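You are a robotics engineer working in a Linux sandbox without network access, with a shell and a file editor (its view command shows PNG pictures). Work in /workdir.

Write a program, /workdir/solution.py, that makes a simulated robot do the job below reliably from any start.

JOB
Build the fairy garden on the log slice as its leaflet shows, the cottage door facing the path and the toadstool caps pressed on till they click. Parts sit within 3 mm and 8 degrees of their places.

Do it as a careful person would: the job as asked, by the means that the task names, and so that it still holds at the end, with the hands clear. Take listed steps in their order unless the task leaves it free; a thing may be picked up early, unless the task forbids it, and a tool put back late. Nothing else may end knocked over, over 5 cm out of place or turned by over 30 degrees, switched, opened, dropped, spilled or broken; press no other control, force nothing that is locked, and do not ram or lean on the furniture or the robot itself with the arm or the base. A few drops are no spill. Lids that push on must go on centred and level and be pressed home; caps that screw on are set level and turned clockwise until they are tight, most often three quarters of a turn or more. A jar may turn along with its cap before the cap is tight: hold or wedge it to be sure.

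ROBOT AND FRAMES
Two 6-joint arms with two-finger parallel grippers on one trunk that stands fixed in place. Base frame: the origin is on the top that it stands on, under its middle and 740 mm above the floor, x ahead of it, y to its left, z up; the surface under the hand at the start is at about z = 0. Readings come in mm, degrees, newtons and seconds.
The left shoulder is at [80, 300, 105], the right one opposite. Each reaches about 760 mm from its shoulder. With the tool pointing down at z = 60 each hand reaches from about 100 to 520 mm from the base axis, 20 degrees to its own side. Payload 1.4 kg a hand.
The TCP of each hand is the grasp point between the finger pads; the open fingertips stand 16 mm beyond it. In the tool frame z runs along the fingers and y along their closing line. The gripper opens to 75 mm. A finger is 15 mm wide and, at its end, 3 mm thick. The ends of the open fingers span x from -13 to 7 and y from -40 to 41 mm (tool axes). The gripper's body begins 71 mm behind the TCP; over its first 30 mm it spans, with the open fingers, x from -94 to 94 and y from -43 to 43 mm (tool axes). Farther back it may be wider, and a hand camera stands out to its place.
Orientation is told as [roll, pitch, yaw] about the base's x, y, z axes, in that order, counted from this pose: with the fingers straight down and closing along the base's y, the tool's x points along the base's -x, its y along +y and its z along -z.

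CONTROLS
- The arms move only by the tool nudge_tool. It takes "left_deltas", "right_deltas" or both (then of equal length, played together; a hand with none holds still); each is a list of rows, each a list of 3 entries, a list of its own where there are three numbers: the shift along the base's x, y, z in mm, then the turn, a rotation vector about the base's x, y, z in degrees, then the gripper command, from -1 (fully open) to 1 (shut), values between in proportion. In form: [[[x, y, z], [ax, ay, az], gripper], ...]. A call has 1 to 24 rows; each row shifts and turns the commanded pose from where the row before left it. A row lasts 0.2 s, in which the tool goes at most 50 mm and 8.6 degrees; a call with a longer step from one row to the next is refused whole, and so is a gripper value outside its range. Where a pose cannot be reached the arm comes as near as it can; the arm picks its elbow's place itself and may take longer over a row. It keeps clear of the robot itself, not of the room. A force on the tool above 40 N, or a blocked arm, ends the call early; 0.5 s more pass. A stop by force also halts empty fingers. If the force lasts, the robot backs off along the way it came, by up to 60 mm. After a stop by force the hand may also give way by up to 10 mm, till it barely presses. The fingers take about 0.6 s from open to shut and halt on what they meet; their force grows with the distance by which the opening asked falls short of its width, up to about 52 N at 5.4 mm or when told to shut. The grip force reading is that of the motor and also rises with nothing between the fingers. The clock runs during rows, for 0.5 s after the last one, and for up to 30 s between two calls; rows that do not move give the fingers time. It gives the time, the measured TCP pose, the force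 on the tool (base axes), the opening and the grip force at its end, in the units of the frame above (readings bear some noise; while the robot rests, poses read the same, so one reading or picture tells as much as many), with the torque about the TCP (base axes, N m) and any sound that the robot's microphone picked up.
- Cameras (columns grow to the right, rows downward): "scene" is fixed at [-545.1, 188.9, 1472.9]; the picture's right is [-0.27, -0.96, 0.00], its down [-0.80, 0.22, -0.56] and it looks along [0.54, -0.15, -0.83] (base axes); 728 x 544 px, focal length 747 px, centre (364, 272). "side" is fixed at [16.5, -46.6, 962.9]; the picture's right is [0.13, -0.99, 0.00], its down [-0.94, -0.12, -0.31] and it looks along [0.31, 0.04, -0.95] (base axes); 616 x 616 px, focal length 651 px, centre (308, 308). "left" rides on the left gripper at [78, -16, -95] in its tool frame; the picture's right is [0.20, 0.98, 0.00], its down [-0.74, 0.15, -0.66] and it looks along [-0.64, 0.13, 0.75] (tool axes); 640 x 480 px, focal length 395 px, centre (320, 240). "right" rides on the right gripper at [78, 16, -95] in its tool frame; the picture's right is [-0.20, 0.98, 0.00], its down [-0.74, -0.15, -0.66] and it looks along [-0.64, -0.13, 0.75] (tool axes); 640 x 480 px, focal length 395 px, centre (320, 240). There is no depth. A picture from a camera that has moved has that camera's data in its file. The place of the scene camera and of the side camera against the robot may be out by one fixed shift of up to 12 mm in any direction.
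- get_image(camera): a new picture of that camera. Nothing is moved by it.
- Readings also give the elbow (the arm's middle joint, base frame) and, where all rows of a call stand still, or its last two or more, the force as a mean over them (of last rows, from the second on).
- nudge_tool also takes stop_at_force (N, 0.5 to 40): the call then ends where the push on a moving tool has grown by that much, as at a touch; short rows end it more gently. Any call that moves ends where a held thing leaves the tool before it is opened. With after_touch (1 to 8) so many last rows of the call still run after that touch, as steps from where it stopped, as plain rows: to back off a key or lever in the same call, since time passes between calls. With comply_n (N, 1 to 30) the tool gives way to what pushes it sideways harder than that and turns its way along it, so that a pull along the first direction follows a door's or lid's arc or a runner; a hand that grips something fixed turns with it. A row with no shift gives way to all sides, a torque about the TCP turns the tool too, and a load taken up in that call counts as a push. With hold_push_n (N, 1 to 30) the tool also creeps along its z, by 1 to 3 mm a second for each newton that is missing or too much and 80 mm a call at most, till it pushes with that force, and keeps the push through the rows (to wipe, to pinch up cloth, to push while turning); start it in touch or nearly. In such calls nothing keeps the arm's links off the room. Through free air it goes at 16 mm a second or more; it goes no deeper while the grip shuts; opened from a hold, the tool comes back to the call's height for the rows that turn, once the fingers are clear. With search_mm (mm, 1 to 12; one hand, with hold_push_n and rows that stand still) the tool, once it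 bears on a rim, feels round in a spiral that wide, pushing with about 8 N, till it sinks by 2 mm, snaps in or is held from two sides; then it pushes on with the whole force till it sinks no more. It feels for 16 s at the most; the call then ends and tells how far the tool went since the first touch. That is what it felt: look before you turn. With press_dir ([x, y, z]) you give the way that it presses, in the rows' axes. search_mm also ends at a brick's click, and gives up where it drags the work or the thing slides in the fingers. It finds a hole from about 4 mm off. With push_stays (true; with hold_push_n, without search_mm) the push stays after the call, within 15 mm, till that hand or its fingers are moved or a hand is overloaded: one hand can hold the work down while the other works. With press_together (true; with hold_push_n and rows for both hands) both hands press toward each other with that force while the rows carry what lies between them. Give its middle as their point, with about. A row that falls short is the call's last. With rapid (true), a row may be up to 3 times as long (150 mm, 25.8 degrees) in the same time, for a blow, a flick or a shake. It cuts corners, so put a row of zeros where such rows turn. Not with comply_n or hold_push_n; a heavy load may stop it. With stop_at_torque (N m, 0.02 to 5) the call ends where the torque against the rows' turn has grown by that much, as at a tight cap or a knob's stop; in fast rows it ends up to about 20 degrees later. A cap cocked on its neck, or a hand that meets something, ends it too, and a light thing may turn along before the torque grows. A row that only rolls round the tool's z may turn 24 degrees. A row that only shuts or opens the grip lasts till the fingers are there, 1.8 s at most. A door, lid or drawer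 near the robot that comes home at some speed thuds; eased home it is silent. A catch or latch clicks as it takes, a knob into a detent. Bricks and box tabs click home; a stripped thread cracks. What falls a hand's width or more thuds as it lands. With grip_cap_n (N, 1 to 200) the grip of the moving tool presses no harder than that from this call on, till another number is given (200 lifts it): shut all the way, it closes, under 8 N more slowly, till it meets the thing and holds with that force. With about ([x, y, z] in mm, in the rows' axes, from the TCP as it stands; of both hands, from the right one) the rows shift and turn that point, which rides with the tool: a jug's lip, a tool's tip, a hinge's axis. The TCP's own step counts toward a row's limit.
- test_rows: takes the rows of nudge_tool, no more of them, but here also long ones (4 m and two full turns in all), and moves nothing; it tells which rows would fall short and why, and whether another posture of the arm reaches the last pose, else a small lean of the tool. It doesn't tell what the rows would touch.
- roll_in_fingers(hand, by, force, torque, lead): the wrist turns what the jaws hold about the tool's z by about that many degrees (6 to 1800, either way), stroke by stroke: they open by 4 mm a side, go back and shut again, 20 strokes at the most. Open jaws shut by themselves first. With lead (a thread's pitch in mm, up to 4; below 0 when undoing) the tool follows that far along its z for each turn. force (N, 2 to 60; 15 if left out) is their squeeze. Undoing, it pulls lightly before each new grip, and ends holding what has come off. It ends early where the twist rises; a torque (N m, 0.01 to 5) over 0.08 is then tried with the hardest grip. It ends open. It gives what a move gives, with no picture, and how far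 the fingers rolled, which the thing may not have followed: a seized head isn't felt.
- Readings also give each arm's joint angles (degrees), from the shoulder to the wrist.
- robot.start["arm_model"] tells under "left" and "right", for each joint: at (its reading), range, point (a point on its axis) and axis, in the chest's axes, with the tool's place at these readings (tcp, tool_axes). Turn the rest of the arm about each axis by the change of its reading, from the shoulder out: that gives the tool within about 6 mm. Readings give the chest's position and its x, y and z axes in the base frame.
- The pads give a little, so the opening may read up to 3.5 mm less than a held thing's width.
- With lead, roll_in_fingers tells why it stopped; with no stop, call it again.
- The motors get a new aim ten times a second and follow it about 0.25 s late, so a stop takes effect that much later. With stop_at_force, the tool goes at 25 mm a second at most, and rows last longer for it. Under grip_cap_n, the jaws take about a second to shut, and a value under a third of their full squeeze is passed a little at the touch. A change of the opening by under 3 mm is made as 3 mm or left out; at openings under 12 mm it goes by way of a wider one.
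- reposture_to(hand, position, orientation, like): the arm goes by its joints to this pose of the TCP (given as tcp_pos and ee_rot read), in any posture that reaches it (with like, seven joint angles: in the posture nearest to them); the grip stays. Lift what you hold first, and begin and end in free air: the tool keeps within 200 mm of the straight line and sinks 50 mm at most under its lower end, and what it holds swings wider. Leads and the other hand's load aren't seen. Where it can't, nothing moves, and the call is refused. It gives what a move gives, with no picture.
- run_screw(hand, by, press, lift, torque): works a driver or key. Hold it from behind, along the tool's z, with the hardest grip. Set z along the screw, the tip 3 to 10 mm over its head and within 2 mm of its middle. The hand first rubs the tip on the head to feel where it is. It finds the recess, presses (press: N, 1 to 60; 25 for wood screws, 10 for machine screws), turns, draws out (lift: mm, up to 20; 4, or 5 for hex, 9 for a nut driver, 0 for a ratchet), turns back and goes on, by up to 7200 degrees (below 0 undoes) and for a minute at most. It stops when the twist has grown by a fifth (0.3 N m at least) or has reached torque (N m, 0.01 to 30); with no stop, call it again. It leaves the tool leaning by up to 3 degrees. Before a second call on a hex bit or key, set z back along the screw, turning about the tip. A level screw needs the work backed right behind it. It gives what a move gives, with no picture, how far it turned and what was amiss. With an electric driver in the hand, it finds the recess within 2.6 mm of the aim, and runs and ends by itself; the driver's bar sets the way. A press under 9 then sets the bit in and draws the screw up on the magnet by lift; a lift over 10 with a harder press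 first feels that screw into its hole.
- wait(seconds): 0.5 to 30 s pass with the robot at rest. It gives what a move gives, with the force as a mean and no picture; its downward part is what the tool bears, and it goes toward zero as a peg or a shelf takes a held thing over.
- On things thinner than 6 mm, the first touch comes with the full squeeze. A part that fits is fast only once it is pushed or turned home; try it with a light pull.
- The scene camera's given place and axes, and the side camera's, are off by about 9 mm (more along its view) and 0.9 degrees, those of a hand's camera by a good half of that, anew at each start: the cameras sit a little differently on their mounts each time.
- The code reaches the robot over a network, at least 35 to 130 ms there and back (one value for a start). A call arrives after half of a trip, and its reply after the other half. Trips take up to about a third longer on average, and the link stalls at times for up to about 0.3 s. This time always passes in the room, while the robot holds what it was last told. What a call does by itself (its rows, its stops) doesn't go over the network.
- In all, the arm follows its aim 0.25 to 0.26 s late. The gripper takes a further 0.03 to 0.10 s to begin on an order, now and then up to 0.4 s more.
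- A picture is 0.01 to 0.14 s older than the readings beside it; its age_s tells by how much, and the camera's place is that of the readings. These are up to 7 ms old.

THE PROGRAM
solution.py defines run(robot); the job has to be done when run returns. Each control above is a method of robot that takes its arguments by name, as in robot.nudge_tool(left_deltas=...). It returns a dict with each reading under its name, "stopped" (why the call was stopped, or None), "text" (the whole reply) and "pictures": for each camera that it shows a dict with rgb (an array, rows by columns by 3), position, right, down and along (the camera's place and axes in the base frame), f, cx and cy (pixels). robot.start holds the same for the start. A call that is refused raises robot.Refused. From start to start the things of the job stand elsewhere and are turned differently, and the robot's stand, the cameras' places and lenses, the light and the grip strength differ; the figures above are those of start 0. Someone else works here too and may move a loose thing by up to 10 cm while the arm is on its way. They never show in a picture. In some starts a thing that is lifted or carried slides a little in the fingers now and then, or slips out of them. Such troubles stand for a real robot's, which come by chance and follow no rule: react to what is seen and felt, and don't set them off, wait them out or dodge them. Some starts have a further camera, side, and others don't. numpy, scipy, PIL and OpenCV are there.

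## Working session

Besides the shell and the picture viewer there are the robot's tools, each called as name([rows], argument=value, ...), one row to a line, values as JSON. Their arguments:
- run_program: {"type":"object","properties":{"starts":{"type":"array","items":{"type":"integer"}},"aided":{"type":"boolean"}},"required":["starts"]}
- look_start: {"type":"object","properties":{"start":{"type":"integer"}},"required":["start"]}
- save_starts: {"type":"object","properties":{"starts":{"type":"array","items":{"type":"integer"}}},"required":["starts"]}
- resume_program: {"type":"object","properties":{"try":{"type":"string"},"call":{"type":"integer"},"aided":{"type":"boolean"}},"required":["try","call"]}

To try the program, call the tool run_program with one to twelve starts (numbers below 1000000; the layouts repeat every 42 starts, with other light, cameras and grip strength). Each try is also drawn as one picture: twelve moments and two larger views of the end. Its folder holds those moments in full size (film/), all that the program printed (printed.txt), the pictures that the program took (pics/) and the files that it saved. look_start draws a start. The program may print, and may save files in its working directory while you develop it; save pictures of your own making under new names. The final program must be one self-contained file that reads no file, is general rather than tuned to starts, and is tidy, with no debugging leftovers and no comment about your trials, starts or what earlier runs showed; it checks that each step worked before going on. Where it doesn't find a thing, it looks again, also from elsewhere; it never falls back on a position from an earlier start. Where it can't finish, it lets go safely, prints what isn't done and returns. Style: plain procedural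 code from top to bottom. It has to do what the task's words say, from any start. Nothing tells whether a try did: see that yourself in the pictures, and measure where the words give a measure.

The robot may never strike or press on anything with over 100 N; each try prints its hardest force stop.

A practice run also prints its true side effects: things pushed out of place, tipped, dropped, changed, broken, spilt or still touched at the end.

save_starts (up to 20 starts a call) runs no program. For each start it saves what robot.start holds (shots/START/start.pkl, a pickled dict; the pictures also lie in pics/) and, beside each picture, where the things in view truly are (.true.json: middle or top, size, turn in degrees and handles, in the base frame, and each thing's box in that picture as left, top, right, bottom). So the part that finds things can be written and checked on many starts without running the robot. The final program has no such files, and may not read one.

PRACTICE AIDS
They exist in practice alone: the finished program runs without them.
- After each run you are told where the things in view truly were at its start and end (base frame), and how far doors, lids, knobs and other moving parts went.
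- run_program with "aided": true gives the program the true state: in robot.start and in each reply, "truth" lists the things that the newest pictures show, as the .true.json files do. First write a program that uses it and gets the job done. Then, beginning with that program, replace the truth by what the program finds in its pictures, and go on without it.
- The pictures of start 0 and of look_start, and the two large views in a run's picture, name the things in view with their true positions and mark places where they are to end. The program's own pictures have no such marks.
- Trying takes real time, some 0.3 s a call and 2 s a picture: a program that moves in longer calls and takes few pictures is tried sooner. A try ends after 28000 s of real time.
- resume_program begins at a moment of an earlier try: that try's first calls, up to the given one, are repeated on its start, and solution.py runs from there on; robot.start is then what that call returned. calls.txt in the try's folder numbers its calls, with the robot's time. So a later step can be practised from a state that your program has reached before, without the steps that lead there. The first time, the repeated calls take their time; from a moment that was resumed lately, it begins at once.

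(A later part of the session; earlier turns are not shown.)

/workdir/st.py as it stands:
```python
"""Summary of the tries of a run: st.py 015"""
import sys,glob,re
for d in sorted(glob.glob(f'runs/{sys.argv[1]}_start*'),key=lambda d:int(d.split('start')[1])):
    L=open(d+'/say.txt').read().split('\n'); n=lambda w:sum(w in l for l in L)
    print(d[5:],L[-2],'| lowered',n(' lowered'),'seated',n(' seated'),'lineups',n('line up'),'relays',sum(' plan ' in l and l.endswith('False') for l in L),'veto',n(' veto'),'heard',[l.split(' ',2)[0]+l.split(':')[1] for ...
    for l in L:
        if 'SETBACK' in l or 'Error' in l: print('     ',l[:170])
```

run_program(starts=[1,13,16,17,18,21,22,24,27,30,34,41], aided=true)

```text
start 1: the program ran to its end; ended at 771 s after 618 calls; force stops 0; side effects: none; picture: runs/018_start1/film.png
truly, at the start (base frame, mm): log slice middle [304.0, 60.0, 23.0], turned -140.0 degrees; fairy cottage middle [-7.0, -138.0, 30.0], turned 86.0 degrees; cottage roof middle [29.0, 148.0, 19.0], turned -51.0 degrees; chimney pot middle [488.0, 224.0, 17.0], turned 34.0 degrees; toy lantern middle [476.0, 386.0, 49.0], turned -137.0 degrees; toadstool stem middle [252.0, 230.0, 24.0], turned 59.0 degrees; toadstool stem middle [524.0, 119.0, 24.0], turned 66.0 degrees; toadstool stem middle [524.0, 323.0, 24.0], turned -64.0 degrees; picket fence middle [143.0, -80.0, 31.0], turned -147.0 degrees; picket fence middle [167.0, -117.0, 31.0], turned -147.0 degrees; rose arch middle [192.0, -154.0, 50.0], turned -147.0 degrees; toadstool cap middle [557.0, 177.0, 10.0], turned 31.0 degrees; toadstool cap middle [260.0, 402.0, 10.0], turned 178.0 degrees; toadstool cap middle [389.0, 482.0, 10.0], turned 88.0 degrees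; fairy garden leaflet middle [472.0, -215.0, 133.0], turned -136.0 degrees; fence holder middle [167.0, -117.0, 10.0], turned -147.0 degrees
truly, at the end (base frame, mm): log slice middle [304.0, 60.0, 23.0], turned -140.0 degrees; fairy cottage middle [338.0, 19.0, 58.0], turned -140.0 degrees; cottage roof middle [337.0, 20.0, 99.0], turned 39.0 degrees; chimney pot middle [337.0, 20.0, 125.0], turned -1.0 degrees; toy lantern middle [257.0, 28.0, 67.0], turned 163.0 degrees; toadstool stem middle [396.0, 58.0, 51.0], turned 145.0 degrees; toadstool stem middle [279.0, -29.0, 51.0], turned 62.0 degrees; toadstool stem middle [373.0, 108.0, 51.0], turned -92.0 degrees; picket fence middle [215.0, 63.0, 49.0], turned -112.0 degrees; picket fence middle [317.0, 147.0, 49.0], turned -168.0 degrees; rose arch middle [247.0, 127.0, 68.0], turned -140.0 degrees; toadstool cap middle [279.0, -29.0, 76.0], turned -3.0 degrees; toadstool cap middle [373.0, 108.0, 76.0], turned 113.0 degrees; toadstool cap middle [396.0, 58.0, 76.0], turned 50.0 degrees; peg holder middle [415.0, 329.0, 10.0], turned -137.0 degrees; fairy garden leaflet middle [472.0, -215.0, 133.0], turned -136.0 degrees
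The garden is built.

start 13: the program ran to its end; ended at 897 s after 885 calls; force stops 0; side effects: none; picture: runs/018_start13/film.png
truly, at the start (base frame, mm): log slice middle [341.0, -145.0, 23.0], turned -88.0 degrees; fairy cottage middle [316.0, -587.0, 30.0], turned -103.0 degrees; cottage roof middle [286.0, -339.0, 19.0], turned 19.0 degrees; chimney pot middle [132.0, 252.0, 17.0], turned 115.0 degrees; toy lantern middle [229.0, 221.0, 49.0], turned -90.0 degrees; toadstool stem middle [294.0, 12.0, 24.0], turned -149.0 degrees; toadstool stem middle [159.0, -224.0, 24.0], turned 53.0 degrees; toadstool stem middle [447.0, 50.0, 24.0], turned -141.0 degrees; picket fence middle [437.0, -429.0, 31.0], turned -53.0 degrees; picket fence middle [473.0, -403.0, 31.0], turned -53.0 degrees; rose arch middle [508.0, -377.0, 50.0], turned -53.0 degrees; toadstool cap middle [295.0, 126.0, 10.0], turned 110.0 degrees; toadstool cap middle [323.0, 210.0, 10.0], turned -26.0 degrees; toadstool cap middle [345.0, 324.0, 10.0], turned -28.0 degrees; fence holder middle [473.0, -403.0, 10.0], turned -53.0 degrees; handle bar middle [382.0, 490.0, 32.0], turned -84.0 degrees
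truly, at the end (base frame, mm): log slice middle [341.0, -145.0, 23.0], turned -88.0 degrees; fairy cottage middle [393.0, -142.0, 58.0], turned -87.0 degrees; cottage roof middle [392.0, -142.0, 99.0], turned 93.0 degrees; chimney pot middle [393.0, -142.0, 125.0], turned -26.0 degrees; toy lantern middle [338.0, -201.0, 67.0], turned 166.0 degrees; toadstool stem middle [399.0, -72.0, 51.0], turned -168.0 degrees; toadstool stem middle [396.0, -219.0, 51.0], turned -33.0 degrees; toadstool stem middle [344.0, -61.0, 51.0], turned -177.0 degrees; picket fence middle [280.0, -81.0, 49.0], turned -116.0 degrees; picket fence middle [285.0, -213.0, 49.0], turned -60.0 degrees; rose arch middle [253.0, -148.0, 68.0], turned -88.0 degrees; toadstool cap middle [399.0, -72.0, 76.0], turned 114.0 degrees; toadstool cap middle [396.0, -219.0, 76.0], turned -27.0 degrees; toadstool cap middle [344.0, -61.0, 76.0], turned -30.0 degrees; thumb nut middle [292.0, 470.0, 7.0], turned -90.0 degrees; handle bar middle [382.0, 490.0, 32.0], turned -84.0 degrees
Setback: a move of the left hand ended early: out of reach
The garden is built.

start 16: the program ran to its end; ended at 1511 s after 1127 calls; force stops 0; side effects: none; picture: runs/018_start16/film.png
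truly, at the start (base frame, mm): log slice middle [327.0, -36.0, 23.0], turned -85.0 degrees; fairy cottage middle [85.0, 90.0, 30.0], turned 147.0 degrees; cottage roof middle [203.0, -284.0, 19.0], turned -32.0 degrees; chimney pot middle [313.0, 134.0, 17.0], turned 64.0 degrees; toy lantern middle [258.0, 352.0, 49.0], turned -91.0 degrees; toadstool stem middle [399.0, 297.0, 24.0], turned -24.0 degrees; toadstool stem middle [198.0, 121.0, 24.0], turned 107.0 degrees; toadstool stem middle [96.0, 168.0, 24.0], turned -152.0 degrees; picket fence middle [338.0, -253.0, 31.0], turned -102.0 degrees; picket fence middle [381.0, -262.0, 31.0], turned -102.0 degrees; rose arch middle [424.0, -271.0, 50.0], turned -102.0 degrees; toadstool cap middle [415.0, 189.0, 10.0], turned 156.0 degrees; toadstool cap middle [402.0, 411.0, 10.0], turned -81.0 degrees; toadstool cap middle [161.0, 288.0, 10.0], turned -140.0 degrees; fence holder middle [381.0, -262.0, 10.0], turned -102.0 degrees; peg holder middle [256.0, 268.0, 10.0], turned -91.0 degrees
truly, at the end (base frame, mm): log slice middle [327.0, -36.0, 23.0], turned -85.0 degrees; fairy cottage middle [380.0, -32.0, 58.0], turned -85.0 degrees; cottage roof middle [379.0, -33.0, 99.0], turned -85.0 degrees; chimney pot middle [379.0, -32.0, 125.0], turned 37.0 degrees; toy lantern middle [326.0, -93.0, 67.0], turned -74.0 degrees; toadstool stem middle [327.0, 48.0, 51.0], turned -97.0 degrees; toadstool stem middle [382.0, 38.0, 51.0], turned 65.0 degrees; toadstool stem middle [385.0, -108.0, 51.0], turned -174.0 degrees; picket fence middle [263.0, 24.0, 49.0], turned -113.0 degrees; picket fence middle [275.0, -107.0, 49.0], turned -57.0 degrees; rose arch middle [240.0, -44.0, 68.0], turned -85.0 degrees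; toadstool cap middle [327.0, 48.0, 76.0], turned 130.0 degrees; toadstool cap middle [382.0, 38.0, 76.0], turned 162.0 degrees; toadstool cap middle [385.0, -108.0, 76.0], turned 60.0 degrees; peg holder middle [256.0, 268.0, 10.0], turned -91.0 degrees; fence holder middle [380.0, -263.0, 10.0], turned -102.0 degrees
Setback: a move of the left hand ended early: stopped in row 8 (left hand): the held thing left the tool; the commanded pose is now the measured one
Setback: the roof didn't go into its seat
Setback: the roof didn't go into its seat
Setback: the roof didn't go into its seat
Setback: the roof slipped out of the fingers
Setback: a move of the left hand ended early: out of reach
Setback: the cap can't be put there as it is held
The garden is built.

start 17: the program ran to its end; ended at 862 s after 660 calls; force stops 0; side effects: none; picture: runs/018_start17/film.png
truly, at the start (base frame, mm): log slice middle [387.0, 129.0, 23.0], turned 137.0 degrees; fairy cottage middle [134.0, 176.0, 30.0], turned 55.0 degrees; cottage roof middle [112.0, 32.0, 19.0], turned -40.0 degrees; chimney pot middle [688.0, 456.0, 17.0], turned 160.0 degrees; toy lantern middle [588.0, 457.0, 49.0], turned -135.0 degrees; toadstool stem middle [431.0, 404.0, 24.0], turned -89.0 degrees; toadstool stem middle [356.0, 502.0, 24.0], turned 136.0 degrees; toadstool stem middle [260.0, 310.0, 24.0], turned 91.0 degrees; picket fence middle [185.0, -38.0, 31.0], turned -114.0 degrees; picket fence middle [225.0, -57.0, 31.0], turned -114.0 degrees; rose arch middle [265.0, -75.0, 50.0], turned -114.0 degrees; toadstool cap middle [552.0, 205.0, 10.0], turned -91.0 degrees; toadstool cap middle [663.0, 234.0, 10.0], turned 170.0 degrees; toadstool cap middle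 [764.0, 423.0, 10.0], turned 33.0 degrees; peg holder middle [528.0, 398.0, 10.0], turned -135.0 degrees; fence holder middle [225.0, -57.0, 10.0], turned -114.0 degrees
truly, at the end (base frame, mm): log slice middle [387.0, 129.0, 23.0], turned 137.0 degrees; fairy cottage middle [352.0, 91.0, 58.0], turned 137.0 degrees; cottage roof middle [352.0, 92.0, 99.0], turned -43.0 degrees; chimney pot middle [352.0, 92.0, 125.0], turned 35.0 degrees; toy lantern middle [351.0, 172.0, 67.0], turned -177.0 degrees; toadstool stem middle [445.0, 67.0, 51.0], turned -179.0 degrees; toadstool stem middle [397.0, 38.0, 51.0], turned 101.0 degrees; toadstool stem middle [296.0, 143.0, 51.0], turned 154.0 degrees; picket fence middle [476.0, 127.0, 49.0], turned -70.0 degrees; picket fence middle [379.0, 218.0, 49.0], turned 165.0 degrees; rose arch middle [447.0, 193.0, 68.0], turned -43.0 degrees; toadstool cap middle [397.0, 38.0, 76.0], turned -96.0 degrees; toadstool cap middle [445.0, 67.0, 76.0], turned 95.0 degrees; toadstool cap middle [296.0, 143.0, 76.0], turned -41.0 degrees; fence holder middle [224.0, -56.0, 10.0], turned -114.0 degrees; pump barrel middle [-143.0, -360.0, 67.0], turned -135.0 degrees
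The garden is built.

start 18: the program ran to its end; ended at 851 s after 652 calls; force stops 0; side effects: none; picture: runs/018_start18/film.png
truly, at the start (base frame, mm): log slice middle [349.0, -108.0, 23.0], turned -96.0 degrees; fairy cottage middle [182.0, -299.0, 30.0], turned 65.0 degrees; cottage roof middle [334.0, -441.0, 19.0], turned 80.0 degrees; chimney pot middle [158.0, 226.0, 17.0], turned 149.0 degrees; toy lantern middle [124.0, 171.0, 49.0], turned -78.0 degrees; toadstool stem middle [144.0, 338.0, 24.0], turned -179.0 degrees; toadstool stem middle [110.0, -82.0, 24.0], turned 56.0 degrees; toadstool stem middle [224.0, 50.0, 24.0], turned 6.0 degrees; picket fence middle [334.0, -334.0, 31.0], turned -92.0 degrees; picket fence middle [378.0, -336.0, 31.0], turned -92.0 degrees; rose arch middle [422.0, -338.0, 50.0], turned -92.0 degrees; toadstool cap middle [143.0, -219.0, 10.0], turned -123.0 degrees; toadstool cap middle [365.0, 181.0, 10.0], turned -36.0 degrees; toadstool cap middle [290.0, 405.0, 10.0], turned 111.0 degrees; fence holder middle [378.0, -336.0, 10.0], turned -92.0 degrees; handle bar middle [382.0, 590.0, 32.0], turned -84.0 degrees
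truly, at the end (base frame, mm): log slice middle [349.0, -108.0, 23.0], turned -96.0 degrees; fairy cottage middle [400.0, -112.0, 58.0], turned -96.0 degrees; cottage roof middle [400.0, -113.0, 99.0], turned -96.0 degrees; chimney pot middle [400.0, -113.0, 125.0], turned 41.0 degrees; toy lantern middle [337.0, -162.0, 67.0], turned -128.0 degrees; toadstool stem middle [392.0, -189.0, 51.0], turned 128.0 degrees; toadstool stem middle [364.0, -25.0, 51.0], turned 28.0 degrees; toadstool stem middle [417.0, -44.0, 51.0], turned 48.0 degrees; picket fence middle [298.0, -36.0, 49.0], turned 56.0 degrees; picket fence middle [283.0, -167.0, 49.0], turned -68.0 degrees; rose arch middle [261.0, -98.0, 68.0], turned -96.0 degrees; toadstool cap middle [392.0, -189.0, 76.0], turned 153.0 degrees; toadstool cap middle [417.0, -44.0, 76.0], turned -71.0 degrees; toadstool cap middle [364.0, -25.0, 76.0], turned 61.0 degrees; fence holder middle [378.0, -337.0, 10.0], turned -93.0 degrees; thumb nut middle [292.0, 570.0, 7.0], turned -90.0 degrees
The garden is built.

start 21: the program ran to its end; ended at 1046 s after 823 calls; force stops 0; side effects: none; picture: runs/018_start21/film.png
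truly, at the start (base frame, mm): log slice middle [361.0, 234.0, 23.0], turned 88.0 degrees; fairy cottage middle [173.0, 289.0, 30.0], turned 18.0 degrees; cottage roof middle [83.0, 122.0, 19.0], turned -71.0 degrees; chimney pot middle [300.0, 650.0, 17.0], turned -85.0 degrees; toy lantern middle [239.0, 579.0, 49.0], turned -92.0 degrees; toadstool stem middle [70.0, 616.0, 24.0], turned -64.0 degrees; toadstool stem middle [252.0, 686.0, 24.0], turned -10.0 degrees; toadstool stem middle [390.0, 564.0, 24.0], turned 1.0 degrees; picket fence middle [320.0, 20.0, 31.0], turned -105.0 degrees; picket fence middle [363.0, 9.0, 31.0], turned -105.0 degrees; rose arch middle [405.0, -3.0, 50.0], turned -105.0 degrees; toadstool cap middle [164.0, 381.0, 10.0], turned -172.0 degrees; toadstool cap middle [326.0, 453.0, 10.0], turned 168.0 degrees; toadstool cap middle [406.0, 437.0, 10.0], turned -11.0 degrees; pump barrel middle [303.0, -506.0, 67.0], turned -90.0 degrees; fairy garden leaflet middle [635.0, 213.0, 133.0], turned -90.0 degrees
truly, at the end (base frame, mm): log slice middle [361.0, 234.0, 23.0], turned 88.0 degrees; fairy cottage middle [309.0, 235.0, 58.0], turned 89.0 degrees; cottage roof middle [308.0, 236.0, 99.0], turned -92.0 degrees; chimney pot middle [309.0, 236.0, 125.0], turned -176.0 degrees; toy lantern middle [369.0, 290.0, 67.0], turned -150.0 degrees; toadstool stem middle [299.0, 166.0, 51.0], turned 139.0 degrees; toadstool stem middle [311.0, 312.0, 51.0], turned -17.0 degrees; toadstool stem middle [353.0, 151.0, 51.0], turned -63.0 degrees; picket fence middle [418.0, 166.0, 49.0], turned -120.0 degrees; picket fence middle [423.0, 298.0, 49.0], turned -64.0 degrees; rose arch middle [449.0, 231.0, 68.0], turned -91.0 degrees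; toadstool cap middle [311.0, 312.0, 76.0], turned -143.0 degrees; toadstool cap middle [299.0, 166.0, 76.0], turned 92.0 degrees; toadstool cap middle [353.0, 151.0, 76.0], turned -62.0 degrees; pump barrel middle [303.0, -506.0, 67.0], turned -90.0 degrees; peg holder middle [237.0, 495.0, 10.0], turned -92.0 degrees
Setback: the arch didn't go into its seat
The garden is built.

start 22: the program ran to its end; ended at 851 s after 637 calls; force stops 0; side effects: none; picture: runs/018_start22/film.png
truly, at the start (base frame, mm): log slice middle [357.0, -191.0, 23.0], turned -94.0 degrees; fairy cottage middle [208.0, -406.0, 30.0], turned -174.0 degrees; cottage roof middle [278.0, -565.0, 19.0], turned -125.0 degrees; chimney pot middle [351.0, 253.0, 17.0], turned -96.0 degrees; toy lantern middle [136.0, 66.0, 49.0], turned -105.0 degrees; toadstool stem middle [290.0, -14.0, 24.0], turned -164.0 degrees; toadstool stem middle [201.0, 64.0, 8.0], turned -104.0 degrees; toadstool stem middle [292.0, 150.0, 24.0], turned -104.0 degrees; picket fence middle [355.0, -385.0, 31.0], turned -95.0 degrees; picket fence middle [399.0, -389.0, 31.0], turned -95.0 degrees; rose arch middle [442.0, -393.0, 50.0], turned -95.0 degrees; toadstool cap middle [417.0, 123.0, 10.0], turned 55.0 degrees; toadstool cap middle [434.0, 0.0, 10.0], turned -113.0 degrees; toadstool cap middle [227.0, 224.0, 10.0], turned -177.0 degrees; fence holder middle [399.0, -389.0, 10.0], turned -95.0 degrees; handle bar middle [382.0, 490.0, 32.0], turned -84.0 degrees
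truly, at the end (base frame, mm): log slice middle [357.0, -191.0, 23.0], turned -94.0 degrees; fairy cottage middle [409.0, -194.0, 58.0], turned -93.0 degrees; cottage roof middle [409.0, -195.0, 99.0], turned 87.0 degrees; chimney pot middle [409.0, -195.0, 125.0], turned -126.0 degrees; toy lantern middle [348.0, -246.0, 67.0], turned 162.0 degrees; toadstool stem middle [422.0, -125.0, 51.0], turned 174.0 degrees; toadstool stem middle [404.0, -270.0, 51.0], turned -58.0 degrees; toadstool stem middle [369.0, -107.0, 51.0], turned -157.0 degrees; picket fence middle [303.0, -121.0, 49.0], turned 58.0 degrees; picket fence middle [294.0, -253.0, 49.0], turned -66.0 degrees; rose arch middle [270.0, -185.0, 68.0], turned -93.0 degrees; toadstool cap middle [369.0, -107.0, 76.0], turned -13.0 degrees; toadstool cap middle [422.0, -125.0, 76.0], turned -148.0 degrees; toadstool cap middle [404.0, -270.0, 76.0], turned 105.0 degrees; thumb nut middle [292.0, 470.0, 7.0], turned -90.0 degrees; fence holder middle [398.0, -389.0, 10.0], turned -95.0 degrees
Setback: the stem isn't where it was
The garden is built.

start 24: the program ran to its end; ended at 823 s after 649 calls; force stops 0; side effects: none; picture: runs/018_start24/film.png
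truly, at the start (base frame, mm): log slice middle [423.0, 153.0, 23.0], turned -135.0 degrees; fairy cottage middle [133.0, 70.0, 30.0], turned 52.0 degrees; cottage roof middle [264.0, 57.0, 19.0], turned -129.0 degrees; chimney pot middle [338.0, 409.0, 8.0], turned -95.0 degrees; toy lantern middle [448.0, 549.0, 49.0], turned -113.0 degrees; toadstool stem middle [611.0, 363.0, 24.0], turned -147.0 degrees; toadstool stem middle [291.0, 313.0, 24.0], turned 102.0 degrees; toadstool stem middle [733.0, 268.0, 24.0], turned -65.0 degrees; picket fence middle [239.0, -67.0, 31.0], turned -152.0 degrees; picket fence middle [259.0, -106.0, 31.0], turned -152.0 degrees; rose arch middle [280.0, -145.0, 50.0], turned -152.0 degrees; toadstool cap middle [713.0, 372.0, 10.0], turned -100.0 degrees; toadstool cap middle [535.0, 581.0, 10.0], turned -7.0 degrees; toadstool cap middle [528.0, 347.0, 10.0], turned -19.0 degrees; peg holder middle [416.0, 471.0, 10.0], turned -113.0 degrees; fence holder middle [259.0, -106.0, 10.0], turned -152.0 degrees
truly, at the end (base frame, mm): log slice middle [423.0, 153.0, 23.0], turned -135.0 degrees; fairy cottage middle [460.0, 116.0, 58.0], turned -135.0 degrees; cottage roof middle [460.0, 117.0, 99.0], turned -135.0 degrees; chimney pot middle [460.0, 116.0, 125.0], turned -11.0 degrees; toy lantern middle [379.0, 118.0, 67.0], turned -179.0 degrees; toadstool stem middle [487.0, 207.0, 51.0], turned -177.0 degrees; toadstool stem middle [515.0, 160.0, 51.0], turned 73.0 degrees; toadstool stem middle [406.0, 62.0, 51.0], turned -63.0 degrees; picket fence middle [428.0, 241.0, 49.0], turned -163.0 degrees; picket fence middle [334.0, 148.0, 49.0], turned -107.0 degrees; rose arch middle [360.0, 215.0, 68.0], turned -135.0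 degrees; toadstool cap middle [406.0, 62.0, 76.0], turned -128.0 degrees; toadstool cap middle [487.0, 207.0, 76.0], turned -55.0 degrees; toadstool cap middle [515.0, 160.0, 76.0], turned -71.0 degrees; peg holder middle [416.0, 471.0, 10.0], turned -113.0 degrees; fence holder middle [259.0, -105.0, 10.0], turned -153.0 degrees
The garden is built.

start 27: the program ran to its end; ended at 985 s after 707 calls; force stops 0; side effects: none; picture: runs/018_start27/film.png
truly, at the start (base frame, mm): log slice middle [311.0, -143.0, 23.0], turned -89.0 degrees; fairy cottage middle [404.0, -502.0, 30.0], turned -151.0 degrees; cottage roof middle [139.0, -434.0, 19.0], turned 145.0 degrees; chimney pot middle [317.0, 80.0, 8.0], turned -83.0 degrees; toy lantern middle [255.0, 186.0, 49.0], turned -81.0 degrees; toadstool stem middle [350.0, 92.0, 24.0], turned 51.0 degrees; toadstool stem middle [146.0, -69.0, 24.0], turned -89.0 degrees; toadstool stem middle [197.0, 200.0, 24.0], turned -140.0 degrees; picket fence middle [263.0, -350.0, 31.0], turned -123.0 degrees; picket fence middle [300.0, -374.0, 31.0], turned -123.0 degrees; rose arch middle [337.0, -399.0, 50.0], turned -123.0 degrees; toadstool cap middle [359.0, 181.0, 10.0], turned 24.0 degrees; toadstool cap middle [142.0, 107.0, 10.0], turned -15.0 degrees; toadstool cap middle [155.0, 256.0, 10.0], turned 67.0 degrees; fence holder middle [300.0, -374.0, 10.0], turned -123.0 degrees; handle bar middle [382.0, 490.0, 32.0], turned -84.0 degrees
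truly, at the end (base frame, mm): log slice middle [311.0, -143.0, 23.0], turned -89.0 degrees; fairy cottage middle [362.0, -142.0, 58.0], turned -89.0 degrees; cottage roof middle [362.0, -142.0, 99.0], turned 91.0 degrees; chimney pot middle [362.0, -142.0, 125.0], turned -40.0 degrees; toy lantern middle [306.0, -200.0, 67.0], turned -135.0 degrees; toadstool stem middle [315.0, -60.0, 51.0], turned -4.0 degrees; toadstool stem middle [369.0, -72.0, 51.0], turned -13.0 degrees; toadstool stem middle [365.0, -218.0, 51.0], turned -168.0 degrees; picket fence middle [250.0, -79.0, 49.0], turned -117.0 degrees; picket fence middle [253.0, -211.0, 49.0], turned -61.0 degrees; rose arch middle [222.0, -145.0, 68.0], turned -89.0 degrees; toadstool cap middle [315.0, -60.0, 76.0], turned -67.0 degrees; toadstool cap middle [369.0, -72.0, 76.0], turned -46.0 degrees; toadstool cap middle [365.0, -218.0, 76.0], turned -36.0 degrees; fence holder middle [299.0, -374.0, 10.0], turned -123.0 degrees; thumb nut middle [292.0, 470.0, 7.0], turned -90.0 degrees
Setback: the right fingers weren't found in their camera's pictures
The garden is built.

start 30: the program ran to its end; ended at 780 s after 606 calls; force stops 0; side effects: none; picture: runs/018_start30/film.png
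truly, at the start (base frame, mm): log slice middle [409.0, 140.0, 23.0], turned -132.0 degrees; fairy cottage middle [189.0, 298.0, 30.0], turned -101.0 degrees; cottage roof middle [213.0, -215.0, 19.0], turned -139.0 degrees; chimney pot middle [499.0, 266.0, 17.0], turned -18.0 degrees; toy lantern middle [588.0, 457.0, 49.0], turned -135.0 degrees; toadstool stem middle [598.0, 549.0, 24.0], turned -123.0 degrees; toadstool stem middle [528.0, 237.0, 24.0], turned -86.0 degrees; toadstool stem middle [208.0, 167.0, 24.0], turned 95.0 degrees; picket fence middle [229.0, -35.0, 31.0], turned -136.0 degrees; picket fence middle [259.0, -66.0, 31.0], turned -136.0 degrees; rose arch middle [290.0, -98.0, 50.0], turned -136.0 degrees; toadstool cap middle [389.0, 412.0, 10.0], turned -37.0 degrees; toadstool cap middle [516.0, 494.0, 10.0], turned 86.0 degrees; toadstool cap middle [638.0, 320.0, 10.0], turned -177.0 degrees; peg holder middle [528.0, 398.0, 10.0], turned -135.0 degrees; fence holder middle [259.0, -66.0, 10.0], turned -136.0 degrees
truly, at the end (base frame, mm): log slice middle [409.0, 140.0, 23.0], turned -132.0 degrees; fairy cottage middle [448.0, 104.0, 58.0], turned -132.0 degrees; cottage roof middle [448.0, 105.0, 99.0], turned -132.0 degrees; chimney pot middle [448.0, 105.0, 125.0], turned -27.0 degrees; toy lantern middle [367.0, 102.0, 67.0], turned -176.0 degrees; toadstool stem middle [396.0, 48.0, 51.0], turned -147.0 degrees; toadstool stem middle [500.0, 151.0, 51.0], turned -132.0 degrees; toadstool stem middle [471.0, 197.0, 51.0], turned 110.0 degrees; picket fence middle [410.0, 228.0, 49.0], turned -161.0 degrees; picket fence middle [321.0, 131.0, 49.0], turned -105.0 degrees; rose arch middle [344.0, 199.0, 68.0], turned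 -132.0 degrees; toadstool cap middle [500.0, 151.0, 76.0], turned -109.0 degrees; toadstool cap middle [471.0, 197.0, 76.0], turned 50.0 degrees; toadstool cap middle [396.0, 48.0, 76.0], turned 153.0 degrees; pump barrel middle [-143.0, -360.0, 67.0], turned -135.0 degrees; fence holder middle [259.0, -66.0, 10.0], turned -136.0 degrees
The garden is built.

start 34: the program ran to its end; ended at 797 s after 604 calls; force stops 0; side effects: none; picture: runs/018_start34/film.png
truly, at the start (base frame, mm): log slice middle [325.0, 21.0, 23.0], turned -94.0 degrees; fairy cottage middle [224.0, -339.0, 30.0], turned -29.0 degrees; cottage roof middle [238.0, -166.0, 19.0], turned 110.0 degrees; chimney pot middle [173.0, 196.0, 27.0], turned -144.0 degrees; toy lantern middle [190.0, 364.0, 49.0], turned -95.0 degrees; toadstool stem middle [391.0, 358.0, 24.0], turned 29.0 degrees; toadstool stem middle [451.0, 312.0, 24.0], turned -118.0 degrees; toadstool stem middle [183.0, 425.0, 24.0], turned -20.0 degrees; picket fence middle [350.0, -226.0, 31.0], turned -55.0 degrees; picket fence middle [386.0, -201.0, 31.0], turned -55.0 degrees; rose arch middle [422.0, -175.0, 50.0], turned -55.0 degrees; toadstool cap middle [317.0, 244.0, 10.0], turned 127.0 degrees; toadstool cap middle [453.0, 396.0, 10.0], turned -83.0 degrees; toadstool cap middle [395.0, 245.0, 10.0], turned 29.0 degrees; fence holder middle [386.0, -201.0, 10.0], turned -55.0 degrees; peg holder middle [182.0, 280.0, 10.0], turned -95.0 degrees
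truly, at the end (base frame, mm): log slice middle [325.0, 21.0, 23.0], turned -94.0 degrees; fairy cottage middle [376.0, 17.0, 58.0], turned -94.0 degrees; cottage roof middle [376.0, 16.0, 99.0], turned 86.0 degrees; chimney pot middle [376.0, 16.0, 125.0], turned 174.0 degrees; toy lantern middle [315.0, -35.0, 67.0], turned -78.0 degrees; toadstool stem middle [391.0, 86.0, 51.0], turned -21.0 degrees; toadstool stem middle [371.0, -58.0, 51.0], turned -176.0 degrees; toadstool stem middle [338.0, 104.0, 51.0], turned -96.0 degrees; picket fence middle [271.0, 91.0, 49.0], turned 58.0 degrees; picket fence middle [261.0, -41.0, 49.0], turned -66.0 degrees; rose arch middle [237.0, 27.0, 68.0], turned -94.0 degrees; toadstool cap middle [391.0, 86.0, 76.0], turned 110.0 degrees; toadstool cap middle [338.0, 104.0, 76.0], turned -124.0 degrees; toadstool cap middle [371.0, -58.0, 76.0], turned -24.0 degrees; peg holder middle [182.0, 280.0, 10.0], turned -95.0 degrees; fence holder middle [386.0, -201.0, 10.0], turned -54.0 degrees
The garden is built.

start 41: the program ran to its end; ended at 2822 s after 1715 calls; force stops 0; side effects: none; picture: runs/018_start41/film.png
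truly, at the start (base frame, mm): log slice middle [324.0, -125.0, 23.0], turned 54.0 degrees; fairy cottage middle [489.0, -354.0, 30.0], turned 89.0 degrees; cottage roof middle [393.0, -322.0, 19.0], turned 38.0 degrees; chimney pot middle [183.0, 43.0, 17.0], turned 65.0 degrees; toy lantern middle [37.0, 93.0, 49.0], turned -45.0 degrees; toadstool stem middle [117.0, -61.0, 24.0], turned -167.0 degrees; toadstool stem middle [241.0, 100.0, 24.0], turned -165.0 degrees; toadstool stem middle [-65.0, -55.0, 24.0], turned -107.0 degrees; picket fence middle [534.0, -258.0, 31.0], turned -57.0 degrees; picket fence middle [570.0, -234.0, 31.0], turned -57.0 degrees; rose arch middle [607.0, -210.0, 50.0], turned -57.0 degrees; toadstool cap middle [268.0, 161.0, 10.0], turned 55.0 degrees; toadstool cap middle [125.0, 111.0, 10.0], turned 100.0 degrees; toadstool cap middle [140.0, 268.0, 10.0], turned -37.0 degrees; fence holder middle [570.0, -234.0, 10.0], turned -57.0 degrees; fairy garden leaflet middle [613.0, 30.0, 133.0], turned -38.0 degrees
truly, at the end (base frame, mm): log slice middle [324.0, -125.0, 23.0], turned 54.0 degrees; fairy cottage middle [281.0, -94.0, 58.0], turned 53.0 degrees; cottage roof middle [281.0, -94.0, 99.0], turned 53.0 degrees; chimney pot middle [281.0, -94.0, 125.0], turned 27.0 degrees; toy lantern middle [37.0, 93.0, 49.0], turned -45.0 degrees; toadstool stem middle [234.0, -146.0, 51.0], turned -70.0 degrees; toadstool stem middle [270.0, -189.0, 51.0], turned 143.0 degrees; toadstool stem middle [326.0, -33.0, 51.0], turned -170.0 degrees; picket fence middle [534.0, -258.0, 31.0], turned -57.0 degrees; picket fence middle [570.0, -234.0, 31.0], turned -57.0 degrees; rose arch middle [607.0, -210.0, 50.0], turned -57.0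 degrees; toadstool cap middle [234.0, -146.0, 76.0], turned 35.0 degrees; toadstool cap middle [270.0, -189.0, 76.0], turned 155.0 degrees; toadstool cap middle [326.0, -33.0, 76.0], turned 13.0 degrees; thumb nut middle [-126.0, 327.0, 7.0], turned -45.0 degrees; peg holder middle [97.0, 33.0, 10.0], turned -45.0 degrees
Setback: the stem isn't where it was
Setback: the fingers didn't shut on the stem as they should
Setback: the stem isn't where it was
Setback: the right arm found no free way
Setback: the right arm found no free way
Setback: a lantern wasn't found
Setback: a lantern wasn't found
Setback: a stem wasn't found
Setback: a stem wasn't found
Setback: a stem wasn't found
Setback: a stem wasn't found
Not done: stem, lantern, fence, fence, arch
```

```bash
cd /workdir && python st.py 018 | cut -c1-150; grep -E "lantern|found|SETBACK|plan|shove" runs/018_start41/say.txt | cut -c1-250 | head -70
```

```text
018_start1 618 771s cpu 63.3 | lowered 14 seated 10 lineups 45 relays 0 veto 0 heard []
018_start13 885 897s cpu 86.32 | lowered 13 seated 10 lineups 50 relays 1 veto 123 heard []
      406 283s SETBACK a move of the left hand ended early: out of reach
018_start16 1127 1511s cpu 111.63 | lowered 31 seated 11 lineups 118 relays 0 veto 0 heard []
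      93 170s SETBACK a move of the left hand ended early: stopped in row 8 (left hand): the held thing left the tool; the commanded pose is now the m
      273 390s SETBACK the roof didn't go into its seat
      370 510s SETBACK the roof didn't go into its seat
      470 631s SETBACK the roof didn't go into its seat
      513 701s SETBACK the roof slipped out of the fingers
      823 1079s SETBACK a move of the left hand ended early: out of reach
      861 1153s SETBACK the cap can't be put there as it is held
018_start17 660 862s cpu 77.41 | lowered 13 seated 10 lineups 46 relays 0 veto 0 heard []
018_start18 652 851s cpu 77.69 | lowered 13 seated 10 lineups 52 relays 1 veto 0 heard []
018_start21 823 1046s cpu 75.42 | lowered 23 seated 10 lineups 94 relays 0 veto 0 heard []
      671 844s SETBACK the arch didn't go into its seat
018_start22 637 851s cpu 79.39 | lowered 14 seated 10 lineups 47 relays 0 veto 0 heard []
      320 445s SETBACK the stem isn't where it was
018_start24 649 823s cpu 68.4 | lowered 13 seated 10 lineups 63 relays 0 veto 0 heard []
018_start27 707 985s cpu 87.51 | lowered 13 seated 10 lineups 44 relays 1 veto 0 heard []
      79 120s SETBACK the right fingers weren't found in their camera's pictures
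018_start30 606 780s cpu 57.07 | lowered 13 seated 10 lineups 48 relays 0 veto 0 heard []
018_start34 604 797s cpu 65.74 | lowered 13 seated 10 lineups 47 relays 0 veto 0 heard []
018_start41 1715 2822s cpu 307.74 | lowered 9 seated 6 lineups 32 relays 0 veto 8 heard []
      384 550s SETBACK the stem isn't where it was
      437 653s SETBACK the fingers didn't shut on the stem as they should
      482 746s SETBACK the stem isn't where it was
      668 1077s SETBACK the right arm found no free way
      669 1081s SETBACK the right arm found no free way
      969 1486s SETBACK a lantern wasn't found
      1100 1706s SETBACK a lantern wasn't found
      1257 1986s SETBACK a stem wasn't found
      1422 2279s SETBACK a stem wasn't found
      1577 2565s SETBACK a stem wasn't found
      1713 2815s SETBACK a stem wasn't found
78 114s lantern [(0.05, 87.0, 42.0), (0.04, 148.0, -16.0), (0.03, 58.0, 70.0), (0.02, 356.0, -86.0), (0.02, 120.0, 9.0), (-0.05, 179.0, -52.0)]
78 114s lantern [(0.26, 528.0, -18.0), (0.26, 715.0, -73.0), (0.25, -84.0, 664.0), (0.22, 642.0, -60.0), (0.21, 511.0, 15.0), (0.18, -98.0, 597.0)]
84 152s lantern [(0.06, 150.0, -23.0), (0.04, 86.0, 39.0), (0.04, 58.0, 71.0), (0.02, 356.0, -86.0), (0.02, 120.0, 9.0), (-0.04, 174.0, -54.0)]
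84 152s lantern [(0.26, 713.0, -73.0), (0.24, 528.0, -18.0), (0.23, -77.0, 670.0), (0.23, 654.0, -164.0), (0.2, 512.0, 14.0), (0.19, -65.0, 637.0)]
90 166s lantern [(0.06, 150.0, -23.0), (0.04, 86.0, 39.0), (0.04, 58.0, 71.0), (0.02, 356.0, -86.0), (0.02, 120.0, 9.0), (-0.04, 174.0, -54.0)]
90 166s lantern [(0.33, 626.0, -107.0), (0.3, 767.0, -477.0), (0.25, 595.0, -81.0), (0.23, -77.0, 670.0), (0.2, 512.0, 14.0), (0.19, -65.0, 637.0)]
97 178s lantern [(0.06, 150.0, -23.0), (0.04, 86.0, 39.0), (0.04, 58.0, 71.0), (0.02, 356.0, -86.0), (0.02, 120.0, 9.0), (-0.04, 174.0, -54.0)]
97 178s lantern [(0.3, 767.0, -477.0), (0.26, 626.0, -107.0), (0.24, 608.0, -92.0), (0.23, -77.0, 670.0), (0.2, 512.0, 14.0), (0.19, -65.0, 637.0)]
102 185s lantern [(0.06, 150.0, -23.0), (0.04, 86.0, 39.0), (0.04, 58.0, 71.0), (0.02, 356.0, -86.0), (0.02, 120.0, 9.0), (-0.04, 174.0, -54.0)]
102 185s lantern [(0.26, 626.0, -107.0), (0.24, 608.0, -92.0), (0.23, -77.0, 670.0), (0.2, 512.0, 14.0), (0.19, -65.0, 637.0), (0.17, 224.0, -84.0)]
102 185s found [('slice', [319.0, -126.0, 26.0]), ('fence holder', [562.0, -238.0, 10.0]), ('peg holder', [117.0, 11.0, 10.0]), ('cottage', [481.0, -358.0, 30.0]), ('roof', [385.0, -325.0, 19.0]), ('stem', [240.0, 98.0, 24.0]), ('stem', [114.0, -61.0
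102 185s plan [480.92, -358.09, 30.05] right 0.47 50 12.0 [0.0, 0.0, 0.0] True
148 243s plan [385.01, -324.48, 19.2] right 0.36 54.6 9.0 [0.0, 0.0, 0.0] True
183 283s plan [180.68, 42.39, 17.05] right 0.48 16.5 15.0 [0.0, 0.0, 0.0] True
216 317s plan [112.74, -61.03, 23.5] right 0.73 16 -0.0 [0.0, 0.0, 0.0] True
258 364s plan [238.76, 97.62, 23.5] right 0.27 16 12.0 [0.0, 0.0, 0.0] True
372 516s lantern [(0.1, 57.0, 71.0), (0.07, 86.0, 41.0), (0.06, 150.0, -24.0), (0.04, 357.0, -86.0), (0.03, 171.0, -45.0), (0.02, 117.0, 12.0)]
372 516s lantern [(0.25, 598.0, -606.0), (0.23, 715.0, -80.0), (0.23, 658.0, -169.0), (0.23, -60.0, 547.0), (0.2, 584.0, -42.0), (0.18, 272.0, -120.0)]
372 516s lantern [(0.1, 57.0, 71.0), (0.07, 86.0, 41.0), (0.06, 150.0, -24.0), (0.04, 357.0, -86.0), (0.03, 171.0, -45.0), (0.02, 117.0, 12.0)]
372 516s lantern [(0.23, 660.0, -172.0), (0.23, 715.0, -80.0), (0.23, -60.0, 547.0), (0.2, 584.0, -42.0), (0.18, 272.0, -120.0), (0.14, 529.0, -616.0)]
378 533s lantern [(0.1, 57.0, 71.0), (0.07, 86.0, 41.0), (0.06, 150.0, -24.0), (0.04, 357.0, -86.0), (0.03, 171.0, -45.0), (0.02, 117.0, 12.0)]
378 533s lantern [(0.23, 726.0, -90.0), (0.23, -60.0, 547.0), (0.22, 610.0, -115.0), (0.2, 584.0, -42.0), (0.18, 272.0, -120.0), (0.14, 529.0, -616.0)]
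378 533s lantern [(0.1, 57.0, 71.0), (0.07, 86.0, 41.0), (0.06, 150.0, -24.0), (0.04, 357.0, -86.0), (0.03, 171.0, -45.0), (0.02, 117.0, 12.0)]
378 533s lantern [(0.23, 726.0, -90.0), (0.23, -60.0, 547.0), (0.22, 610.0, -115.0), (0.2, 584.0, -42.0), (0.18, 272.0, -120.0), (0.14, 529.0, -616.0)]
378 533s found [('slice', [318.0, -127.0, 26.0]), ('fence holder', [562.0, -239.0, 10.0]), ('peg holder', [116.0, 10.0, 10.0]), ('cap', [140.0, 268.0, 10.0]), ('cap', [123.0, 111.0, 10.0]), ('cap', [267.0, 158.0, 10.0]), ('arch', [599.0, -215.0, 50.0
378 533s plan [319.26, -124.14, 46.0] right 7.67 16 45.0 [0.0, 0.0, 0.0] True
384 550s SETBACK the stem isn't where it was
409 607s lantern [(0.13, 142.0, -23.0), (0.13, 54.0, 66.0), (0.02, 82.0, 38.0), (0.01, 357.0, -86.0), (-0.0, 115.0, 11.0), (-0.01, 178.0, -51.0)]
409 607s lantern [(0.42, 44.0, 69.0), (0.37, 190.0, -152.0), (0.27, 310.0, -92.0), (0.26, 237.0, -14.0), (0.17, 350.0, -132.0), (0.15, 324.0, -77.0)]
409 607s confirm lantern [23.92, 103.58, 7.5] 0.15 [0.18]
416 622s lantern [(0.16, 143.0, -23.0), (0.09, 54.0, 66.0), (0.01, 357.0, -86.0), (0.01, 82.0, 38.0), (0.0, 115.0, 10.0), (-0.01, 178.0, -51.0)]
416 622s lantern [(0.37, 190.0, -152.0), (0.28, 237.0, -14.0), (0.26, 314.0, -92.0), (0.25, 44.0, 69.0), (0.17, 350.0, -132.0), (0.15, 324.0, -77.0)]
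420 628s lantern [(0.16, 143.0, -23.0), (0.09, 54.0, 66.0), (0.05, 357.0, -86.0), (0.01, 82.0, 38.0), (0.0, 115.0, 10.0), (-0.01, 178.0, -51.0)]
420 628s lantern [(0.4, 562.0, -218.0), (0.33, 190.0, -152.0), (0.3, 315.0, -20.0), (0.25, 333.0, -8.0), (0.25, 44.0, 69.0), (0.25, 245.0, -103.0)]
424 632s lantern [(0.16, 143.0, -23.0), (0.09, 54.0, 66.0), (0.03, 178.0, -51.0), (0.02, 357.0, -86.0), (0.01, 82.0, 38.0), (0.0, 115.0, 10.0)]
424 632s lantern [(0.41, 190.0, -152.0), (0.4, 562.0, -218.0), (0.33, 560.0, -49.0), (0.28, 512.0, -5.0), (0.27, 315.0, -98.0), (0.25, 44.0, 69.0)]
424 632s plan [308.0, -119.46, 61.5] right 4.01 16 -9.0 [0.0, 0.0, 0.0] True
437 653s SETBACK the fingers didn't shut on the stem as they should
452 676s lantern [(0.17, 88.0, 42.0), (0.16, 144.0, -21.0), (0.08, 114.0, 7.0), (0.04, 357.0, -85.0), (0.03, 174.0, -51.0), (0.0, 57.0, 70.0)]
452 676s lantern [(0.51, 298.0, -7.0), (0.33, 199.0, -127.0), (0.27, 416.0, -54.0), (0.25, 478.0, -235.0), (0.24, 300.0, -27.0), (0.21, 283.0, -142.0)]
452 676s confirm lantern [263.6, -26.7, 45.5] 0.1 [0.09, 0.13]
461 694s lantern [(0.21, 87.0, 39.0), (0.11, 174.0, -51.0), (0.04, 115.0, 8.0), (0.04, 144.0, -18.0), (0.01, 354.0, -85.0), (0.0, 57.0, 70.0)]
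461 694s lantern [(0.37, 196.0, -134.0), (0.35, 302.0, -2.0), (0.28, 402.0, -45.0), (0.24, 315.0, -123.0), (0.24, 476.0, -235.0), (0.14, 306.0, -217.0)]
461 694s confirm lantern [206.72, -95.53, 45.5] 0.11 [0.08, 0.08, 0.22, 0.04]
467 708s lantern [(0.24, 87.0, 39.0), (0.13, 175.0, -49.0), (0.05, 115.0, 11.0), (0.01, 354.0, -85.0), (0.01, 145.0, -17.0), (0.0, 57.0, 70.0)]
467 708s lantern [(0.33, 302.0, -2.0), (0.33, 190.0, -132.0), (0.24, 476.0, -235.0), (0.23, 225.0, -153.0), (0.22, 396.0, -32.0), (0.16, 359.0, -178.0)]
474 724s lantern [(0.24, 87.0, 39.0), (0.13, 175.0, -49.0), (0.05, 115.0, 11.0), (0.01, 354.0, -85.0), (0.01, 145.0, -17.0), (0.0, 57.0, 70.0)]
474 724s lantern [(0.33, 302.0, -2.0), (0.33, 190.0, -132.0), (0.28, 232.0, -26.0), (0.23, 225.0, -153.0), (0.22, 396.0, -32.0), (0.16, 359.0, -178.0)]
474 724s plan [307.96, -119.46, 61.5] right 6.18 15 -30.0 [0.0, 0.0, 0.0] True
482 746s SETBACK the stem isn't where it was
532 837s lantern [(0.17, 59.0, 66.0), (0.13, 86.0, 38.0), (0.05, 355.0, -87.0), (0.02, 173.0, -51.0), (0.0, 117.0, 10.0), (-0.02, 144.0, -20.0)]
532 837s lantern [(0.5, -0.0, 138.0), (0.4, 658.0, -69.0), (0.29, 654.0, -136.0), (0.27, 1.0, -846.0), (0.17, 11.0, -857.0), (0.08, -25.0, -819.0)]
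532 837s confirm lantern [-28.22, 166.3, 7.5] 0.15 [0.18]
532 837s confirm lantern [702.62, -121.6, 7.5] 0.07 [0.08, 0.1]
541 858s lantern [(0.17, 59.0, 66.0), (0.13, 86.0, 38.0), (0.05, 355.0, -87.0), (0.02, 173.0, -51.0), (0.0, 117.0, 10.0), (-0.02, 144.0, -20.0)]
541 858s lantern [(0.4, 658.0, -69.0), (0.29, 654.0, -136.0), (0.27, 1.0, -846.0), (0.26, -40.0, 177.0), (0.17, 7.0, -855.0), (0.08, -25.0, -819.0)]
541 858s confirm lantern [700.45, -124.35, 7.5] 0.07 [0.08, 0.13]
547 868s lantern [(0.17, 59.0, 66.0), (0.13, 86.0, 38.0), (0.05, 355.0, -87.0), (0.02, 173.0, -51.0), (0.0, 117.0, 10.0), (-0.02, 144.0, -20.0)]
547 868s lantern [(0.27, -8.0, -847.0), (0.26, -40.0, 177.0), (0.25, 711.0, -61.0), (0.21, 609.0, -113.0), (0.16, 11.0, -857.0), (0.08, -26.0, -819.0)]
547 868s lantern [(0.17, 59.0, 66.0), (0.13, 86.0, 38.0), (0.05, 355.0, -87.0), (0.02, 173.0, -51.0), (0.0, 117.0, 10.0), (-0.02, 144.0, -20.0)]
547 868s lantern [(0.27, -8.0, -847.0), (0.26, -40.0, 177.0), (0.25, 711.0, -61.0), (0.21, 609.0, -113.0), (0.16, 11.0, -857.0), (0.08, -26.0, -819.0)]
623 980s lantern [(0.08, 57.0, 70.0), (0.05, 143.0, -22.0), (0.05, 88.0, 36.0), (0.03, 354.0, -91.0), (0.02, 117.0, 10.0), (0.01, 175.0, -46.0)]
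623 980s lantern [(0.27, 536.0, -22.0), (0.25, -34.0, 658.0), (0.24, 242.0, -108.0), (0.23, 511.0, -1.0), (0.19, 648.0, -147.0), (0.17, 204.0, -38.0)]
629 993s lantern [(0.09, 57.0, 70.0), (0.04, 143.0, -21.0), (0.03, 354.0, -91.0), (0.03, 87.0, 42.0), (0.02, 117.0, 10.0), (0.0, 175.0, -46.0)]
629 993s lantern [(0.29, 536.0, -22.0), (0.25, -34.0, 658.0), (0.23, 242.0, -108.0), (0.21, 506.0, 1.0), (0.19, 645.0, -144.0), (0.17, 204.0, -38.0)]
636 1007s lantern [(0.09, 57.0, 70.0), (0.05, 355.0, -90.0), (0.04, 143.0, -21.0), (0.03, 87.0, 42.0), (0.02, 117.0, 10.0), (0.0, 175.0, -46.0)]
636 1007s lantern [(0.26, 561.0, -37.0), (0.25, -34.0, 658.0), (0.23, 242.0, -108.0), (0.19, 645.0, -144.0), (0.17, 204.0, -38.0), (0.13, 829.0, 857.0)]
644 1023s lantern [(0.09, 57.0, 70.0), (0.05, 355.0, -90.0), (0.04, 143.0, -21.0), (0.03, 87.0, 42.0), (0.02, 117.0, 10.0), (0.0, 175.0, -46.0)]
644 1023s lantern [(0.32, 536.0, -27.0), (0.28, 579.0, -56.0), (0.25, -34.0, 658.0), (0.23, 242.0, -108.0), (0.17, 204.0, -38.0), (0.13, 829.0, 857.0)]
650 1036s lantern [(0.09, 57.0, 70.0), (0.05, 355.0, -90.0), (0.04, 143.0, -21.0), (0.03, 87.0, 42.0), (0.02, 117.0, 10.0), (0.0, 175.0, -46.0)]
```

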